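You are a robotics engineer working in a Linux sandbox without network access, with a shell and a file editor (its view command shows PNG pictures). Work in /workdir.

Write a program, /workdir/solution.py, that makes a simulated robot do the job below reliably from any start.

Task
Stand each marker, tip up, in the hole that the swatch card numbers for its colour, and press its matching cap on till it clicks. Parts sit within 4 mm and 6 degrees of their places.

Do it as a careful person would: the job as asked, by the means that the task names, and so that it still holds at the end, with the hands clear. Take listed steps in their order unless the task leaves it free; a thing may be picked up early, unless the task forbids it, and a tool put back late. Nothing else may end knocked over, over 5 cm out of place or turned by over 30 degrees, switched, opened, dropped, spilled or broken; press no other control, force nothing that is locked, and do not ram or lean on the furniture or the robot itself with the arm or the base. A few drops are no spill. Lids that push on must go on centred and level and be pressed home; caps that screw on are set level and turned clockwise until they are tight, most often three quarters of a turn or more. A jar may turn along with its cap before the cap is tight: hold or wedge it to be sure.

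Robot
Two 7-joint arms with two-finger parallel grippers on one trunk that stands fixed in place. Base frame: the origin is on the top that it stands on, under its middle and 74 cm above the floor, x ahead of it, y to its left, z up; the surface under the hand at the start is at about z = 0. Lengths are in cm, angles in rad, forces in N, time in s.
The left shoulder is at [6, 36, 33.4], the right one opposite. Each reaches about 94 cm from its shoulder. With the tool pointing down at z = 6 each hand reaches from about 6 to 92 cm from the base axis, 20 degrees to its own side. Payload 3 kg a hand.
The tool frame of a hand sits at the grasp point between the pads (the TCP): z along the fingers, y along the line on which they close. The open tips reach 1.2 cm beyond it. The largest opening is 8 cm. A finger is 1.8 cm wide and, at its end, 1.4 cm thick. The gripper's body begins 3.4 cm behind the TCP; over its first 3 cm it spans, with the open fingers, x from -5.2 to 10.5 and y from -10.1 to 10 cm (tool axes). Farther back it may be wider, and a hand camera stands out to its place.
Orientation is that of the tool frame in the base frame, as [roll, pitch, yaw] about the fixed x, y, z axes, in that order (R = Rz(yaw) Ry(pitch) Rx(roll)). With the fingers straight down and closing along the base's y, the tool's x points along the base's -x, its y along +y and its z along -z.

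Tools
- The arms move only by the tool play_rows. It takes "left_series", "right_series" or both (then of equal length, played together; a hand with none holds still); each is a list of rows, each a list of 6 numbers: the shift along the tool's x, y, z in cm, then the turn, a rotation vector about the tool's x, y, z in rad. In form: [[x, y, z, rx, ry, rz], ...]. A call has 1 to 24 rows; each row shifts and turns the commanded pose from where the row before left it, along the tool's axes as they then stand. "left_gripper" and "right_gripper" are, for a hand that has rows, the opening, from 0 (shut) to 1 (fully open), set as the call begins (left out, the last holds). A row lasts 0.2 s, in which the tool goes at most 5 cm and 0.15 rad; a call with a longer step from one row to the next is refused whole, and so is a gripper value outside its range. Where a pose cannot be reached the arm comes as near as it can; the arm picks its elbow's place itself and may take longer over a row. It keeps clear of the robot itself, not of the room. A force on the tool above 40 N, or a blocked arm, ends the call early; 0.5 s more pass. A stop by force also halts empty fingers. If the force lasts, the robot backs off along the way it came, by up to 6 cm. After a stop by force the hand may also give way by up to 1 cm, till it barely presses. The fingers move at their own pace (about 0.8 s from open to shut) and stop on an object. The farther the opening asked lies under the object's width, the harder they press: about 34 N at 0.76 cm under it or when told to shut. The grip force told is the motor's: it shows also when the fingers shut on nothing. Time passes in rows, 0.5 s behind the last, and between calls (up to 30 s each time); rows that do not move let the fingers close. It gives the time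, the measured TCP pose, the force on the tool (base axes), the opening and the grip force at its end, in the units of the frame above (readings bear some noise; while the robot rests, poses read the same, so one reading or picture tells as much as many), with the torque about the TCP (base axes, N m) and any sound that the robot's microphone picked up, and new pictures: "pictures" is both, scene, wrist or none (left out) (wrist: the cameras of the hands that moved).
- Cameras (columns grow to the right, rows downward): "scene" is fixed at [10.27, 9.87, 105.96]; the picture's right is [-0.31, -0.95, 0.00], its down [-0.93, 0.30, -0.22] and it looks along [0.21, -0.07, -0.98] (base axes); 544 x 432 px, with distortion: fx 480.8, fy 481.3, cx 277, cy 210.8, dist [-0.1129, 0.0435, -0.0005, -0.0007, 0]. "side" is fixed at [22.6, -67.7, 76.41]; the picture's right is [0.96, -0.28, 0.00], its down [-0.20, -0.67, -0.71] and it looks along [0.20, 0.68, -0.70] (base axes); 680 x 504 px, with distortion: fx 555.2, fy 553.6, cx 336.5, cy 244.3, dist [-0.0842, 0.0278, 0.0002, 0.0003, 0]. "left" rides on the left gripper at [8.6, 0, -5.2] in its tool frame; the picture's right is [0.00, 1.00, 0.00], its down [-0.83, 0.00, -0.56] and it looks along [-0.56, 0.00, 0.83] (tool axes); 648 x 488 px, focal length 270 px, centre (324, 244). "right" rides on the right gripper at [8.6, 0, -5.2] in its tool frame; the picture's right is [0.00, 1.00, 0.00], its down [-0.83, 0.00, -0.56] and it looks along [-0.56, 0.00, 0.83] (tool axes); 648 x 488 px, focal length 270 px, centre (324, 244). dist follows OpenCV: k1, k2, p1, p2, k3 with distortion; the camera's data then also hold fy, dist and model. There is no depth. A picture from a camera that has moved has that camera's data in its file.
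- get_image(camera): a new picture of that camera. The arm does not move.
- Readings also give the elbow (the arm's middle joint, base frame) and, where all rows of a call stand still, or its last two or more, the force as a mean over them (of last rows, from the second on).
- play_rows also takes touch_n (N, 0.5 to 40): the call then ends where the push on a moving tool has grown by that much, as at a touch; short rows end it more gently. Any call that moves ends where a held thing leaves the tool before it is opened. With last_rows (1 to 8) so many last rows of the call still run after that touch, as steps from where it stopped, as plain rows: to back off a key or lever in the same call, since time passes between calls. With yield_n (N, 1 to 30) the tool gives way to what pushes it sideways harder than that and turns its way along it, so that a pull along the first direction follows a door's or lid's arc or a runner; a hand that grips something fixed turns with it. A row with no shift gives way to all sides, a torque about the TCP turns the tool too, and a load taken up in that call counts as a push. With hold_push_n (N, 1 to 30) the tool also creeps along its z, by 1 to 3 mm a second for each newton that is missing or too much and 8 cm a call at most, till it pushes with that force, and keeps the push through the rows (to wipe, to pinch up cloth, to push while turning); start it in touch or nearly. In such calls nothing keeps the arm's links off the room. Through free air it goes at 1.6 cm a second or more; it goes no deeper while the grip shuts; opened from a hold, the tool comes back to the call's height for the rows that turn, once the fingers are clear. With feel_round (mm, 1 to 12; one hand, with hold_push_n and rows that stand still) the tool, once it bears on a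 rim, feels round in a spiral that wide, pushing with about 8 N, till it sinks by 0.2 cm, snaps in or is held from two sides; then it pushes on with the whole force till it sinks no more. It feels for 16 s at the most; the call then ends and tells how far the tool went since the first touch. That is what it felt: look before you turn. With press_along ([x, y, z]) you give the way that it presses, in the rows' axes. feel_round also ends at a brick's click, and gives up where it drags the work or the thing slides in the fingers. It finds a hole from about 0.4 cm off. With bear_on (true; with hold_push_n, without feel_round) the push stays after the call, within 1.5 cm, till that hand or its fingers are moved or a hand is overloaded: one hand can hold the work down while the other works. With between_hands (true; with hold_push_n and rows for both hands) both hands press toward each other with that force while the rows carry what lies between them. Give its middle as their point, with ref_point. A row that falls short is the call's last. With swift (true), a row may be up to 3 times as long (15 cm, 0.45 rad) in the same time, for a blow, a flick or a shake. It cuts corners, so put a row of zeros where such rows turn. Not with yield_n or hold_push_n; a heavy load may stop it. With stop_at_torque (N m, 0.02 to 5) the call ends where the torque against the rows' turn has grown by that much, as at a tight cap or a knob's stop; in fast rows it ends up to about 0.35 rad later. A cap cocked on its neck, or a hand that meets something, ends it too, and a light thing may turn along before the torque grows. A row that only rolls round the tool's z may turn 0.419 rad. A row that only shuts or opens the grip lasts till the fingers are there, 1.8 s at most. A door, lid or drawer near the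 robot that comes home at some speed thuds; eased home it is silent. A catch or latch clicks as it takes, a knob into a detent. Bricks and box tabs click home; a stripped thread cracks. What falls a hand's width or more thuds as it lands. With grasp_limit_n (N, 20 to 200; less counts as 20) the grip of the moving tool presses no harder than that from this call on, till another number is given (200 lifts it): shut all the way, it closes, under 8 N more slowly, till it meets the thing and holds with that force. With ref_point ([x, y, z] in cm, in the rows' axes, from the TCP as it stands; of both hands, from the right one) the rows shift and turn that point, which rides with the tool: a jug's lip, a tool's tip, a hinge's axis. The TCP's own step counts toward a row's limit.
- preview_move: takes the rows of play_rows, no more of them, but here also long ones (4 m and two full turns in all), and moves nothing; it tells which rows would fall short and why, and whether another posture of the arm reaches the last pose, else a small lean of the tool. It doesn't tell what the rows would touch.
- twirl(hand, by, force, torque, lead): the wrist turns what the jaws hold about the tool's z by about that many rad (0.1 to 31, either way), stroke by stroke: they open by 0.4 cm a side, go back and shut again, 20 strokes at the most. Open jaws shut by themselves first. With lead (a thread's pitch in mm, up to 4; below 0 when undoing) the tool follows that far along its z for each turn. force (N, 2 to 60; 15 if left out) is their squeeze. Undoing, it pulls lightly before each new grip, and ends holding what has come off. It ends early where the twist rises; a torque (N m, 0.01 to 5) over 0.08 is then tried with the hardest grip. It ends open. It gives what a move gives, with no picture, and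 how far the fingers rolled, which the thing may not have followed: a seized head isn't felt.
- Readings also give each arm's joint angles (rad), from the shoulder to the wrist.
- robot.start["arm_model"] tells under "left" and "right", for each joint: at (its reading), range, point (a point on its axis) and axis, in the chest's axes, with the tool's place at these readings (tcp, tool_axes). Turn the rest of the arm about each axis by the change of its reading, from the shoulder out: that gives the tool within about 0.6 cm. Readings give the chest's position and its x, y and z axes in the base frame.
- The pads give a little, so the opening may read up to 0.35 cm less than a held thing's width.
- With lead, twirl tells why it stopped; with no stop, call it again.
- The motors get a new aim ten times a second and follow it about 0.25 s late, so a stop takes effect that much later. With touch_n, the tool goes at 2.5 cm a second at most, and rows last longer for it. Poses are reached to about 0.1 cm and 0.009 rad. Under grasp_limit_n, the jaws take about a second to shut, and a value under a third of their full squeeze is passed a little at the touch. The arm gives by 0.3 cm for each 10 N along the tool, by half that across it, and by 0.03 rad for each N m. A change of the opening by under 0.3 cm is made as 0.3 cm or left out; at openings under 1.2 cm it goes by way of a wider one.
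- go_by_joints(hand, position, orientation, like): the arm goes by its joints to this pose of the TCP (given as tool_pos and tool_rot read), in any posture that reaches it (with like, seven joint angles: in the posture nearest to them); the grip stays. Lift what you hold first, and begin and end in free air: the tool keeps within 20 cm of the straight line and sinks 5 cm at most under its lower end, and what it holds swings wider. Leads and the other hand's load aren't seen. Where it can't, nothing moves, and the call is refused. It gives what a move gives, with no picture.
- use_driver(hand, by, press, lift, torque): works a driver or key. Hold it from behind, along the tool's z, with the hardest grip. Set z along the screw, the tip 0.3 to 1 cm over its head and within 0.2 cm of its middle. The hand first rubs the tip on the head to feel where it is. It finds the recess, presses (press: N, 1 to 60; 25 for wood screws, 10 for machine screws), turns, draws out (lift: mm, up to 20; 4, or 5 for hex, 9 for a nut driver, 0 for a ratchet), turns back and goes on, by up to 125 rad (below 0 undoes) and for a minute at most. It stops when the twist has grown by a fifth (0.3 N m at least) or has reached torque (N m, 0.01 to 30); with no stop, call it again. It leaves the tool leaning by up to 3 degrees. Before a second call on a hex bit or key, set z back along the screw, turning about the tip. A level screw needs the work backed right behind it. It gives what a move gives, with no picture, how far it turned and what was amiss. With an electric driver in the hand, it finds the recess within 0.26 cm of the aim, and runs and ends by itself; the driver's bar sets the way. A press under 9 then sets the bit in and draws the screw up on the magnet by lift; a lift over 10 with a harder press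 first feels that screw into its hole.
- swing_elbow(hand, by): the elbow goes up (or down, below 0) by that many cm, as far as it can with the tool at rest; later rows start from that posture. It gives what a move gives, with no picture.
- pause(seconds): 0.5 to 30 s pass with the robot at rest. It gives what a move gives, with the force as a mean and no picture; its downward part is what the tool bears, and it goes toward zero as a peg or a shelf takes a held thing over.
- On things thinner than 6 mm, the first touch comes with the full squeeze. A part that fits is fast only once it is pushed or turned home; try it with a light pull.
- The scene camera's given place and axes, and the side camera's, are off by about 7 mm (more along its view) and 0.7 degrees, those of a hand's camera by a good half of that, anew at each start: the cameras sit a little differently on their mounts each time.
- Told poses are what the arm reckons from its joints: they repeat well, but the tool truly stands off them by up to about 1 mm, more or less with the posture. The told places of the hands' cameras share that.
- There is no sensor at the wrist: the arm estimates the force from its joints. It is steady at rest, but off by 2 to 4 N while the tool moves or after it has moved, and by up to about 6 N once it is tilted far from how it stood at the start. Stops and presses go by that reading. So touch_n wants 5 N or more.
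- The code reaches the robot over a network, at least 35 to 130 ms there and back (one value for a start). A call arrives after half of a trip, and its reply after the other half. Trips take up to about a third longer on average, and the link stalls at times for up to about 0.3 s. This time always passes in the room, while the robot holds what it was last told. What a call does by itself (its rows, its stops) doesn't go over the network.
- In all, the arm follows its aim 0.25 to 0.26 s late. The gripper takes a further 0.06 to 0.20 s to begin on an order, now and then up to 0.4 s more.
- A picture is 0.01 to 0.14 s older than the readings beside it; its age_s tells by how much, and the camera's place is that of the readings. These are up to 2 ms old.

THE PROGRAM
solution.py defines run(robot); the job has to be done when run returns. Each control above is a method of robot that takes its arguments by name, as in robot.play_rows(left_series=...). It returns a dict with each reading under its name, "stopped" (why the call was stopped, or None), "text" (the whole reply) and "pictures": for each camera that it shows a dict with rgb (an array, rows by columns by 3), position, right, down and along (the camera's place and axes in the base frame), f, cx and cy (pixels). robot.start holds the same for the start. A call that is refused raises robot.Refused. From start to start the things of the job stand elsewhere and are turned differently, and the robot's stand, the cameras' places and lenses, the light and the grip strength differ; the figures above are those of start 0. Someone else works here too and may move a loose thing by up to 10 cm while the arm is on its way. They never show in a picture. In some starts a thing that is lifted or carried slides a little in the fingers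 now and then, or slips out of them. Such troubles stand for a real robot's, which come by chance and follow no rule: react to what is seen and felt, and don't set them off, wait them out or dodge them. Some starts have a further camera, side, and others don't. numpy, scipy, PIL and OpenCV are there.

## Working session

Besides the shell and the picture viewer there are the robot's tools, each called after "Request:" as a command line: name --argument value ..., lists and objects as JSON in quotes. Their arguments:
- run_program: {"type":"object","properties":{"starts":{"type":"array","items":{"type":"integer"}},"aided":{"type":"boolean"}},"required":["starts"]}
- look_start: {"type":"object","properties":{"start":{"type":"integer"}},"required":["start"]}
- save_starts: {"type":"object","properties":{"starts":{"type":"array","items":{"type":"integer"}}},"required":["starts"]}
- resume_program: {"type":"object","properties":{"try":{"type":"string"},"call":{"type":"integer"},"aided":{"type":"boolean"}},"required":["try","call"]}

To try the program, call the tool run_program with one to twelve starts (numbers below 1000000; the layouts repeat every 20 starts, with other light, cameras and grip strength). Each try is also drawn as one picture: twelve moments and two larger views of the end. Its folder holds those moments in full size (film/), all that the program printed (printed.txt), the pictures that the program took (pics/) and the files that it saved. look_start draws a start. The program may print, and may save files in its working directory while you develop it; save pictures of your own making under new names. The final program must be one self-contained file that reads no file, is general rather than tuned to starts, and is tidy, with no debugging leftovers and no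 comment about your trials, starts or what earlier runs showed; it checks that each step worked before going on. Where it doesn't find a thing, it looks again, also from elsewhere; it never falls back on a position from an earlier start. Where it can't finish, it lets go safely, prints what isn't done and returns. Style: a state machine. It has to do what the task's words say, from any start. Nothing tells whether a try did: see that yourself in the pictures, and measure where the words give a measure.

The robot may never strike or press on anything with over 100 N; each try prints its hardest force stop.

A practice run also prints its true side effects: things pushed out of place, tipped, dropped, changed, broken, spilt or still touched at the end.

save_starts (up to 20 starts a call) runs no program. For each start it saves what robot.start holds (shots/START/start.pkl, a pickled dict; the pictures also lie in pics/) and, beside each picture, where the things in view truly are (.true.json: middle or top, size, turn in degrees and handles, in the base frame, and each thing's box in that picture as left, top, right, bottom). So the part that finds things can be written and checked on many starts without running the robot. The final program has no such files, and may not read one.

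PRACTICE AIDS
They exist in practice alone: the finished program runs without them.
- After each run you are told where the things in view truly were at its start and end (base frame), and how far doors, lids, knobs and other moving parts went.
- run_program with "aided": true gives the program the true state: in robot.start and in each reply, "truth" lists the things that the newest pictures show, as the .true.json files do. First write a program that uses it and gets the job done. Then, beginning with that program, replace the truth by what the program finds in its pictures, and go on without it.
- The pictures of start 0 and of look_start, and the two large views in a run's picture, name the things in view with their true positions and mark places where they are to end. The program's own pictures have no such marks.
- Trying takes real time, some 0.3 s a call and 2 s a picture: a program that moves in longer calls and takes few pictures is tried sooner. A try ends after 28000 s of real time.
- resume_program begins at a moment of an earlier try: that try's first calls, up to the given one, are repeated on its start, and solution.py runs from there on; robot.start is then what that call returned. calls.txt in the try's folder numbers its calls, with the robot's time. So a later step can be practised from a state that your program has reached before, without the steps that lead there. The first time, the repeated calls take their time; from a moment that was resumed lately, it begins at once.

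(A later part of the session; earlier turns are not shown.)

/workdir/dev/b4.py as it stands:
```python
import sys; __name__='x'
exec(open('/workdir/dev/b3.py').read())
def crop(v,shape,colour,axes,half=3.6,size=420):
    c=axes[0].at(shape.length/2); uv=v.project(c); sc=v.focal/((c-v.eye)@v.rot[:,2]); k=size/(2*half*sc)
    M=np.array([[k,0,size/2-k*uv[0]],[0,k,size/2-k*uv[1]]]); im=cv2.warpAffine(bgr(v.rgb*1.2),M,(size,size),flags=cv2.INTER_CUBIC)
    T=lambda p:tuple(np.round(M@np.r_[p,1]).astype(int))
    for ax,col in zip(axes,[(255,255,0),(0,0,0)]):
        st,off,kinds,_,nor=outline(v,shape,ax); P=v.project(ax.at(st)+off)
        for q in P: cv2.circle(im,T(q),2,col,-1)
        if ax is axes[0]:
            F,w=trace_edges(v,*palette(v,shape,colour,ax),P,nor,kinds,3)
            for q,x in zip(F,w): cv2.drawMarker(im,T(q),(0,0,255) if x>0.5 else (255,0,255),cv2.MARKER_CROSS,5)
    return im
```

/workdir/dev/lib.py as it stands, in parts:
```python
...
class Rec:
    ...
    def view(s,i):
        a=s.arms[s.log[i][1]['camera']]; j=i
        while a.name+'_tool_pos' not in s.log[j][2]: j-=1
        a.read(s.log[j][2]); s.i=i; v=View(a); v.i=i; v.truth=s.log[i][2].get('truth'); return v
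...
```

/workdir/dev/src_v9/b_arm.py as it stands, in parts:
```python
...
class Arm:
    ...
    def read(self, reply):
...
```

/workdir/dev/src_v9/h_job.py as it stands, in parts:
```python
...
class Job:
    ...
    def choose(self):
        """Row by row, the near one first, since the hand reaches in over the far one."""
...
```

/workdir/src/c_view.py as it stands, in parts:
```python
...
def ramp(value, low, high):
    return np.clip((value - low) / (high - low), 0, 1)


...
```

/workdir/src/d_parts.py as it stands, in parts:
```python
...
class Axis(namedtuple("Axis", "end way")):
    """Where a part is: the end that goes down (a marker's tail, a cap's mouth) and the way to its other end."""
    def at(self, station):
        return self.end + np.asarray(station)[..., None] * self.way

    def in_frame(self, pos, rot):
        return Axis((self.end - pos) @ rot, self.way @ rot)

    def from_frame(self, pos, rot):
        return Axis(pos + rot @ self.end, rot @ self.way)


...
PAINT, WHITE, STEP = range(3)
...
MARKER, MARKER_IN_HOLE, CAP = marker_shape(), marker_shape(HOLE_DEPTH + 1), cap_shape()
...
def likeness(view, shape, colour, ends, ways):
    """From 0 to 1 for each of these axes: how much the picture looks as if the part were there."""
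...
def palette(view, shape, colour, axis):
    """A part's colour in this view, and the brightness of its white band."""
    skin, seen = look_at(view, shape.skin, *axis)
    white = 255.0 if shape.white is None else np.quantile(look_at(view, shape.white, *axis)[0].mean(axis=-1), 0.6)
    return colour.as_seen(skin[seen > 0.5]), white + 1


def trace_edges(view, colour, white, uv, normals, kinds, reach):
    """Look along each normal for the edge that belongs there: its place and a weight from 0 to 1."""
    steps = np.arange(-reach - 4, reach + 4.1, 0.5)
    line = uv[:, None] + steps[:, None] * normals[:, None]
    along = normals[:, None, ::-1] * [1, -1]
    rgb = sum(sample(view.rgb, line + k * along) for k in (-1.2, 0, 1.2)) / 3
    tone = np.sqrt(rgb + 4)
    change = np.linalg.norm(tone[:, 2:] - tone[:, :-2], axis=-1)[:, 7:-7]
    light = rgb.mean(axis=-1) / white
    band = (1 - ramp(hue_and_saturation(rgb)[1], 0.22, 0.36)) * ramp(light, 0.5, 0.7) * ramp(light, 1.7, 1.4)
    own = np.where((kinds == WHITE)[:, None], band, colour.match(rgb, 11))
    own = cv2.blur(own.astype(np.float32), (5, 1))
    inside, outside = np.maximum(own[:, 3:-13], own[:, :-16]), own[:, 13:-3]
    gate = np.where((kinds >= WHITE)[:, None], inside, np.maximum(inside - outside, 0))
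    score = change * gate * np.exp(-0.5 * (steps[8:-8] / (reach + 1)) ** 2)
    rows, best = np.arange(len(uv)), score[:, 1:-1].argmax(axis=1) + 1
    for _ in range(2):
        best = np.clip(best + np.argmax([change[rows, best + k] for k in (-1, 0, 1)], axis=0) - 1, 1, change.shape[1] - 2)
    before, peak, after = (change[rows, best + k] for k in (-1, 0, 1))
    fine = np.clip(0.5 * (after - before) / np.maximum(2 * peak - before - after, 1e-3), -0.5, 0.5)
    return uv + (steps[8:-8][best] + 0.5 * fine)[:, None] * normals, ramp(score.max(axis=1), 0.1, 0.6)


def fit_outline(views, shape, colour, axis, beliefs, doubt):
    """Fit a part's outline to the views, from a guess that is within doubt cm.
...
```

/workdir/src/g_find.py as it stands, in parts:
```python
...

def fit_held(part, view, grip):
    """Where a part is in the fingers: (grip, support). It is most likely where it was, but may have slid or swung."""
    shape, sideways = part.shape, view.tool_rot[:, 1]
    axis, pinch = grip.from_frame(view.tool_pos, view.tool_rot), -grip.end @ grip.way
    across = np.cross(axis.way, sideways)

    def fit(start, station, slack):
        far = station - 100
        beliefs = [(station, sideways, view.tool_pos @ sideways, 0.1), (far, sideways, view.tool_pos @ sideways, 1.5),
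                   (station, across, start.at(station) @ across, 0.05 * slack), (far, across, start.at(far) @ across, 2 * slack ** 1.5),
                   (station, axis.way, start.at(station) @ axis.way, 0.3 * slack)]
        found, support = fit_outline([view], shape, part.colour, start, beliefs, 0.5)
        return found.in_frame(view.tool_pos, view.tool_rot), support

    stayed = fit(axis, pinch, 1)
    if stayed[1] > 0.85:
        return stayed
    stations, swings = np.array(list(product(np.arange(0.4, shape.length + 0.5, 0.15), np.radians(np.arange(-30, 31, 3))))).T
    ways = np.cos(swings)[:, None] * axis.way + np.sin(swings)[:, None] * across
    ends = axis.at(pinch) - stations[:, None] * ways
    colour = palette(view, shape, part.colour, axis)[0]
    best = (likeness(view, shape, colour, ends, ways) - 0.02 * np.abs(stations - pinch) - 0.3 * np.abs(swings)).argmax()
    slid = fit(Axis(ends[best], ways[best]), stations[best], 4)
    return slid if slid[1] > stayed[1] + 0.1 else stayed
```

View /workdir/dev/m1.png

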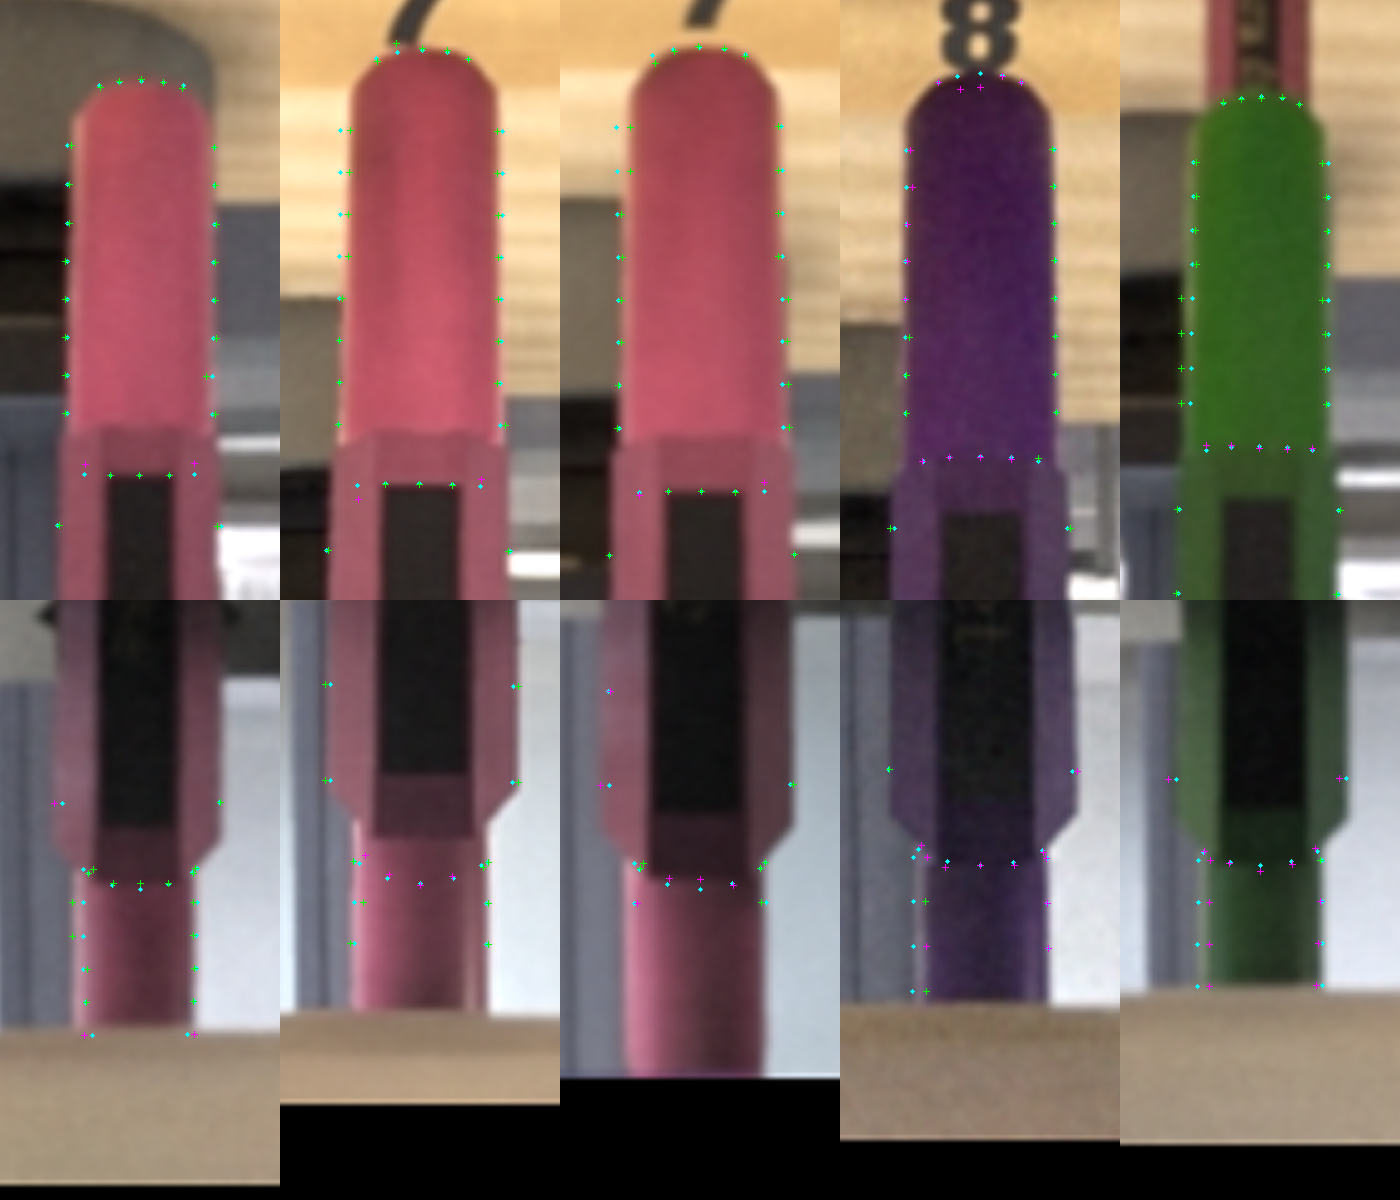

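```bash
cd /workdir; python3 - <<'E'
p='src/d_parts.py'; s=open(p).read()
s=s.replace('''    gate = np.where((kinds >= WHITE)[:, None], inside, np.maximum(inside - outside, 0))
''','''    jump = np.abs(np.log((light[:, :-16] + 0.02) / (light[:, 16:] + 0.02)))
    gate = np.choose(kinds.astype(int)[:, None], [np.maximum(inside - outside, 0), inside, inside * ramp(jump, 0.95, 0.7)])
''')
open(p,'w').write(s)
p='src/g_find.py'; s=open(p).read()
a=s.index('def fit_held')
s=s[:a]+'''def fit_held(part, view, grip):
    """Where a part is in the fingers: (grip, support). It is most likely where it was, but may have slid or swung."""
    shape, sideways = part.shape, view.tool_rot[:, 1]
    axis, pinch = grip.from_frame(view.tool_pos, view.tool_rot), -grip.end @ grip.way
    across = np.cross(axis.way, sideways)

    def swung(stations, swings):
        ways = np.multiply.outer(np.cos(swings), axis.way) + np.multiply.outer(np.sin(swings), across)
        return Axis(axis.at(pinch) - np.asarray(stations)[..., None] * ways, ways)

    def fit(station, swing, slack):
        start, far = swung(station, swing), station - 100
        beliefs = [(station, sideways, view.tool_pos @ sideways, 0.1), (far, sideways, view.tool_pos @ sideways, 1.5),
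                   (station, across, start.at(station) @ across, 0.05 * slack), (far, across, start.at(far) @ across, 2 * slack ** 2),
                   (station, axis.way, start.at(station) @ axis.way, 0.3 * slack)]
        found, support = fit_outline([view], shape, part.colour, start, beliefs, 0.5)
        return found.in_frame(view.tool_pos, view.tool_rot), support

    stayed, support = fit(pinch, 0.0, 1)
    fits, colour = [], palette(view, shape, part.colour, axis)[0]
    stations = np.arange(0.4, shape.length + 0.5, 0.1)
    for swing in np.radians(np.arange(-24, 25, 6 if shape is MARKER else 12)) if support < 0.9 else ():
        scores = likeness(view, shape, colour, *swung(stations, np.full(len(stations), swing)))
        fits.append(fit(stations[(scores - 0.02 * np.abs(stations - pinch)).argmax()], swing, 3))
    return max([(stayed, support), *fits], key=lambda fit: fit[1] + 0.1 * (fit[0] is stayed))
'''
open(p,'w').write(s)
E
sed -i 's/if sup<0.7 or np.abs(err).max()>0.25 or abs(tl-t\[.tilt.\])>4/if sup<0.55 or np.abs(err).max()>0.25 or abs(tl-t["tilt"])>4/' dev/b6.py
export OMP_NUM_THREADS=1; time (python3 dev/b6.py held > dev/o1.txt 2>&1 &  python3 dev/b6.py slid > dev/o2.txt 2>&1; wait); cat dev/o1.txt; echo; cat dev/o2.txt
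```

```text
009_start20 1451 cteal sup 1.00 [ 0.1   0.04 -0.03] tilt 9/15
009_start22 982 cred sup 0.83 [-0.22 -0.08 -0.03] tilt 16/6
009_start22 984 cred sup 0.85 [-0.16 -0.06 -0.11] tilt 14/6
009_start22 988 cred sup 0.88 [ 0.02 -0.08 -0.22] tilt 0/5
009_start22 990 cred sup 0.83 [-0.18  0.02 -0.1 ] tilt 12/6
009_start22 994 cred sup 0.76 [ 0.02 -0.09 -0.18] tilt 0/6
009_start22 1058 cred sup 0.83 [-0.12  0.02 -0.11] tilt 13/4
009_start22 1680 cyellow sup 0.81 [-0.08  0.01  0.16] tilt 10/6
009_start22 1682 cyellow sup 0.76 [ 0.01 -0.02 -0.06] tilt 0/6
009_start22 1740 cteal sup 0.91 [ 0.02  0.07 -0.19] tilt 1/5
009_start22 1754 cteal sup 0.88 [ 0.02  0.03 -0.18] tilt 1/5
009_start24 983 cred sup 0.91 [ 0.01  0.   -0.16] tilt 1/11
009_start24 987 cred sup 0.92 [ 0.01  0.02 -0.14] tilt 1/10
009_start24 995 cred sup 0.77 [ 0.    0.07 -0.1 ] tilt 0/7
009_start24 999 cred sup 0.90 [ 0.02  0.   -0.14] tilt 1/7
009_start24 1047 cred sup 0.96 [ 0.01 -0.01 -0.13] tilt 0/5
009_start24 1051 cred sup 0.93 [ 0.02  0.09 -0.14] tilt 0/5
m 64 [ 0.01  0.   -0.02 -0.17  0.84] [0.05 0.05 0.07 0.67 0.09] min sup 0.56
cT 48 [ 0.01  0.01 -0.09 -1.86  0.92] [0.08 0.05 0.07 4.05 0.07] min sup 0.76
c 25 [ 0.02 -0.02 -0.06 -0.76  0.92] [0.07 0.05 0.06 1.2  0.04] min sup 0.85

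009_start20 90 mred sup 0.86 [0.01 0.01 0.44] tilt 7/1
009_start20 114 morange sup 0.84 [0.26 0.02 0.19] tilt 5/0
009_start20 136 mviolet sup 0.80 [-0.11  0.1  -0.26] tilt 4/0
009_start20 138 mviolet sup 0.63 [-0.19  0.02 -0.55] tilt 7/0
009_start20 1095 mblue sup 0.77 [-0.36 -0.03 -0.84] tilt 4/2
009_start20 1100 mblue sup 0.78 [-0.27  0.   -0.92] tilt 5/2
009_start20 1151 mgreen sup 0.76 [ 0.03 -0.03  0.29] tilt 7/2
009_start20 1404 myellow sup 0.79 [-0.37  0.01 -0.27] tilt 6/1
009_start22 99 mred sup 0.88 [-0.56 -0.03 -1.09] tilt 9/1
009_start22 152 mviolet sup 0.74 [-0.41  0.   -0.89] tilt 12/1
009_start22 498 mpink sup 0.86 [-0.28  0.07 -0.36] tilt 3/1
009_start22 1052 cred sup 0.84 [-0.16 -0.01  0.04] tilt 6/2
009_start22 1143 mgreen sup 0.76 [-0.19  0.06  0.35] tilt 10/0
009_start23 1145 myellow sup 0.81 [-0.33 -0.12 -0.27] tilt 5/1
009_start23 1239 cyellow sup 0.84 [-0.12 -0.04 -0.14] tilt 6/1
009_start24 1190 mgreen sup 0.68 [-0.12  0.02 -0.39] tilt 6/0
m 60 [-0.03  0.   -0.07  1.52  0.85] [0.15 0.05 0.28 2.69 0.09] min sup 0.60
c 20 [ 0.04 -0.01 -0.05  0.57  0.93] [0.08 0.04 0.07 1.77 0.05] min sup 0.84
real	0m40.226s
user	1m10.297s
sys	0m0.595s
```

```bash
cd /workdir && wc -l src/* && cat src/a_basics.py src/b_arm.py
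```

```text
   78 src/a_basics.py
  197 src/b_arm.py
  218 src/c_view.py
  212 src/d_parts.py
  239 src/e_scene.py
  350 src/f_plan.py
  155 src/g_find.py
  350 src/h_job.py
 1799 total
"""Stand eight markers in the holes that the swatch card gives their colours, and cap them.

Lengths are in cm, forces in N, and headings and tilts in degrees.
"""
from collections import namedtuple
from enum import Enum, auto
from functools import cache, partial
from heapq import heappop, heappush, merge
from itertools import chain, islice, product

import cv2
import numpy as np
from scipy.optimize import least_squares, linear_sum_assignment
from scipy.spatial import cKDTree
from scipy.spatial.transform import Rotation

UP = np.array([0.0, 0.0, 1.0])


# ---------------------------------------------------------------- geometry

def unit(v):
    return v / np.maximum(np.linalg.norm(v, axis=-1, keepdims=True), 1e-9)


def direction(heading):
    """The level unit vector(s) with this heading."""
    a = np.radians(heading)
    return np.stack([np.cos(a), np.sin(a), np.zeros_like(a)], axis=-1)


def heading_of(v):
    return float(np.degrees(np.arctan2(v[1], v[0])))


def turn_about(axis, angle):
    x, y, z = axis
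    cross = np.array([[0, -z, y], [z, 0, -x], [-y, x, 0]])
    return np.eye(3) + np.sin(angle) * cross + (1 - np.cos(angle)) * cross @ cross


def turn_between(a, b):
    """The rotation vector, in the axes of a, that turns frame a into frame b."""
    return Rotation.from_matrix(a.T @ b).as_rotvec()


def tool_frame(az, tilt):
    """Tool axes with the fingers closing level: the camera's side heads to az and is raised by tilt."""
    a, t = np.radians(az), np.radians(tilt)
    ca, sa, ct, st = np.cos(a), np.sin(a), np.cos(t), np.sin(t)
    return np.array([[ca * ct, sa, ca * st], [sa * ct, -ca, sa * st], [st, 0.0, -ct]])


class Pose(namedtuple("Pose", "pos az tilt")):
    """A pose of the TCP."""

    @property
    def rot(self):
        return tool_frame(self.az, self.tilt)

    def shifted(self, by):
        return self._replace(pos=self.pos + by)

    def raised(self, by):
        return self.shifted(by * UP)

    def at_height(self, z):
        return self.raised(z - self.pos[2])

    def towards(self, other, share):
        return Pose(*(a + (b - a) * share for a, b in zip(self, other)))

    def line_to(self, other, step, turn):
        """Poses on the way to other, at most step cm and turn rad apart."""
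        angle = np.radians(np.hypot(other.az - self.az, other.tilt - self.tilt))
        n = int(np.ceil(max(np.linalg.norm(other.pos - self.pos) / step, angle / turn, 1)))
        return [self.towards(other, (i + 1) / n) for i in range(n)]


# ---------------------------------------------------------------- arms

LENS = np.array([8.6, 0.0, -5.2])          # the hand camera's place in the tool frame
LENS_AIM = np.array([-0.56, 0.0, 0.83])    # and the way it looks
FULL_OPENING = 8.0
ROWS_PER_CALL = 24


def camera_pose(eye, az, tilt):
    """The tool pose that puts the hand camera at eye."""
    return Pose(np.asarray(eye, float) - tool_frame(az, tilt) @ LENS, az, tilt)


def viewing_pose(target, az, tilt, distance, ahead=0.0):
    """The tool pose that shows target from this distance, ahead degrees clear of the picture's middle."""
    return camera_pose(target - distance * tool_frame(az, tilt + ahead) @ LENS_AIM, az, tilt)


class Arm:
    """One arm: its kinematics, its last readings and the pose it was last told."""

    def __init__(self, robot, name):
        self.robot, self.name = robot, name
        self.side = 1 if name == "left" else -1
        model = robot.start["arm_model"][name]
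        chest = np.array(robot.start["chest position"])
        self.joint_zero = np.array(model["at"])
        self.joint_range = np.array(model["range"])
        self.joint_points = np.array(model["point"]) + chest
        self.joint_axes = unit(np.array(model["axis"]))
        self.zero_pos = np.array(model["tcp"]) + chest
        self.zero_rot = Rotation.from_matrix(np.array(model["tool_axes"]).T).as_matrix()
        self.mount = np.zeros(6)           # correction of the camera's told place: shift and turn
        self.gains = np.ones(3)            # its white balance
        self.elbow_limit = self.side * self.joint_points[0, 1] + 5    # how far out to its side the elbow may go
        self.clicked = False
        self.read(robot.start)
        self.next_opening = None           # set as the next rows begin
        self.aim_pos, self.aim_rot = self.pos, self.rot
        self.pose = Pose(self.pos, 180.0, 0.0)
        self.adopt_reading()
        rest = self.joints * [0, 1, 0, 1, 0, 1, 0]
        self.postures = [(Pose(self.forward(rest)[0], 180.0, 0.0), rest)]

    def read(self, reply):
        self.pos = np.array(reply[self.name + "_tool_pos"], float)
        self.rot = Rotation.from_euler("xyz", reply[self.name + "_tool_rot"]).as_matrix()
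        self.joints = np.array(reply[self.name + "_joint angles"], float)
        self.force = np.array(reply[self.name + "_contact_force"], float)
        self.width = reply[self.name + "_width"]
        self.stopped = reply.get("stopped")
        heard = str(reply.get("heard") or "")
        self.clicked = self.clicked or "snap" in heard or "click" in heard

    def adopt_reading(self):
        """Take the measured pose for the commanded one."""
        self.aim_pos, self.aim_rot = self.pos, self.rot
        az = heading_of(self.rot[:, 1]) + 90
        az += 360 * round((self.pose.az - az) / 360)
        self.pose = Pose(self.pos, az, np.degrees(np.arctan2(self.rot[2, 0], -self.rot[2, 2])))

    def wound(self, pose):
        """The pose with its heading counted the way round that the wrist turns to it."""
        middle = 180 - 80 * self.side
        return pose._replace(az=middle + (pose.az - middle + 180) % 360 - 180)

    def mirrored(self, az):
        """For a heading of the left hand, the one that mirrors it on this side."""
        return 180 + self.side * (az - 180)

    def forward(self, joints):
        """TCP position and axes, and each joint's point and axis."""
        rot, shift, points, axes = np.eye(3), np.zeros(3), [], []
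        for point, axis, angle in zip(self.joint_points, self.joint_axes, joints - self.joint_zero):
            points.append(rot @ point + shift)
            axes.append(rot @ axis)
            turn = turn_about(axis, angle)
            shift = shift + rot @ (point - turn @ point)
            rot = rot @ turn
        return rot @ self.zero_pos + shift, rot @ self.zero_rot, np.array(points), np.array(axes)

    def leeway(self, joints):
        return np.minimum(joints - self.joint_range[:, 0], self.joint_range[:, 1] - joints)

    def solve(self, joints, pose, upright):
        """The least change of the joints that reaches a nearby pose, or None near their limits."""
        want = pose.rot
        for _ in range(7):
            pos, rot, points, axes = self.forward(joints)
            error = np.r_[(pose.pos - pos) / 100, 0.5 * np.cross(rot.T, want.T).sum(axis=0)]
            if np.abs(error).max() < 2e-3:
                inside = self.side * points[3, 1] < self.elbow_limit
                return joints if self.leeway(joints).min() > 0.06 and joints[3] > 0.8 and inside else None
            jacobian = np.vstack([np.cross(axes, pos - points).T / 100, axes.T])
            jacobian[:, 2] *= not upright
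            change = jacobian.T @ np.linalg.solve(jacobian @ jacobian.T + 1e-5 * np.eye(6), error)
            if np.abs(change).max() > 0.9:
                return None
            joints = joints + change
        return None

    def track(self, joints, poses, upright):
        """The joints at each of these poses in turn, as far as they can be reached."""
        reached = []
        for pose in poses:
            joints = self.solve(joints, pose, upright)
            if joints is None:
                break
            reached.append(joints)
        return reached

    def posture(self, pose):
        """The joints that reach pose with the elbow upright, or None. It works from the nearest known pose."""
        def distance(known):
            return np.abs(known[0].pos - pose.pos).sum() + (abs(known[0].az - pose.az) + abs(known[0].tilt - pose.tilt)) / 3

        for known in (min(self.postures, key=distance), self.postures[0]):
            poses = known[0].line_to(pose, 8, 0.3)
            reached = self.track(known[1], poses, True)
            if len(reached) == len(poses):
                if distance(known) > 25:
                    self.postures.append((pose, reached[-1]))
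                return reached[-1]
        return None

    def straighten(self):
        """Bring the elbow back upright, with the tool in free air."""
        joints, pose = self.posture(self.pose), self.pose
        if joints is None or np.abs(joints - self.joints).max() < 0.1:
            return
        try:
            self.read(self.robot.go_by_joints(
                hand=self.name, position=pose.pos.tolist(), like=joints.tolist(),
                orientation=Rotation.from_matrix(pose.rot).as_euler("xyz").tolist()))
        except self.robot.Refused:
            return
        self.adopt_reading()

    def fly(self, goal):
        """Go straight to goal through free air, keeping the elbow from drifting. True if it got there."""
        def rows_ahead():
            reached = self.track(self.joints, poses[:ROWS_PER_CALL], False)
            return next((i for i, joints in enumerate(reached) if abs(joints[2]) > 0.6), len(reached))

        poses = self.pose.line_to(goal, 4.0, 0.125) + [goal]
        while poses:
            if rows_ahead() < min(3, len(poses)):
                self.straighten()
            count = max(rows_ahead(), 3)
            if not self.play(poses[:count]):
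                return False
            poses = poses[count:]
        return True

    def play(self, poses, **options):
        """Play one row for each pose. True if they all ran."""
        if self.next_opening is not None:
            options[self.name + "_gripper"] = float(min(self.next_opening / FULL_OPENING, 1))
            self.next_opening = None
        for first in range(0, len(poses), ROWS_PER_CALL):
            rows = []
            for self.pose in poses[first:first + ROWS_PER_CALL]:
                rot = self.pose.rot
                shift = self.aim_rot.T @ (self.pose.pos - self.aim_pos)
                rows.append([*shift.tolist(), *turn_between(self.aim_rot, rot).tolist()])
                self.aim_pos, self.aim_rot = self.pose.pos, rot
            self.read(self.robot.play_rows(**{self.name + "_series": rows}, **options))
            lag, twist = self.pos - self.aim_pos, turn_between(self.aim_rot, self.rot)
            if self.stopped or np.linalg.norm(lag) > 1.5 or np.linalg.norm(twist) > 0.08:
                self.adopt_reading()
                return False
            if np.linalg.norm(self.force) < 6:
                # The commanded pose is never told: in free air the readings keep its reckoning true.
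                self.aim_pos = self.aim_pos + 0.3 * lag
                self.aim_rot = self.aim_rot @ Rotation.from_rotvec(0.3 * twist).as_matrix()
        return True

    def move(self, *corners, step=4.0, turn=0.125, **options):
        """Go through these poses in straight lines, resting for a row at each corner."""
        poses, at = [], self.pose
        for corner in corners:
            poses += at.line_to(corner, step, turn) + [corner]
            at = corner
        return self.play(poses, **options)

    def feel(self, pose, force=6.0, step=0.5):
        """Go slowly to pose. True if something was touched on the way."""
        return not self.play(self.pose.line_to(pose, step, 0.05), touch_n=force)

    def set_fingers(self, opening):
        self.next_opening = opening
        self.play([self.pose] * 3)

    def picture(self):
        return self.robot.get_image(camera=self.name)["pictures"][self.name]
```

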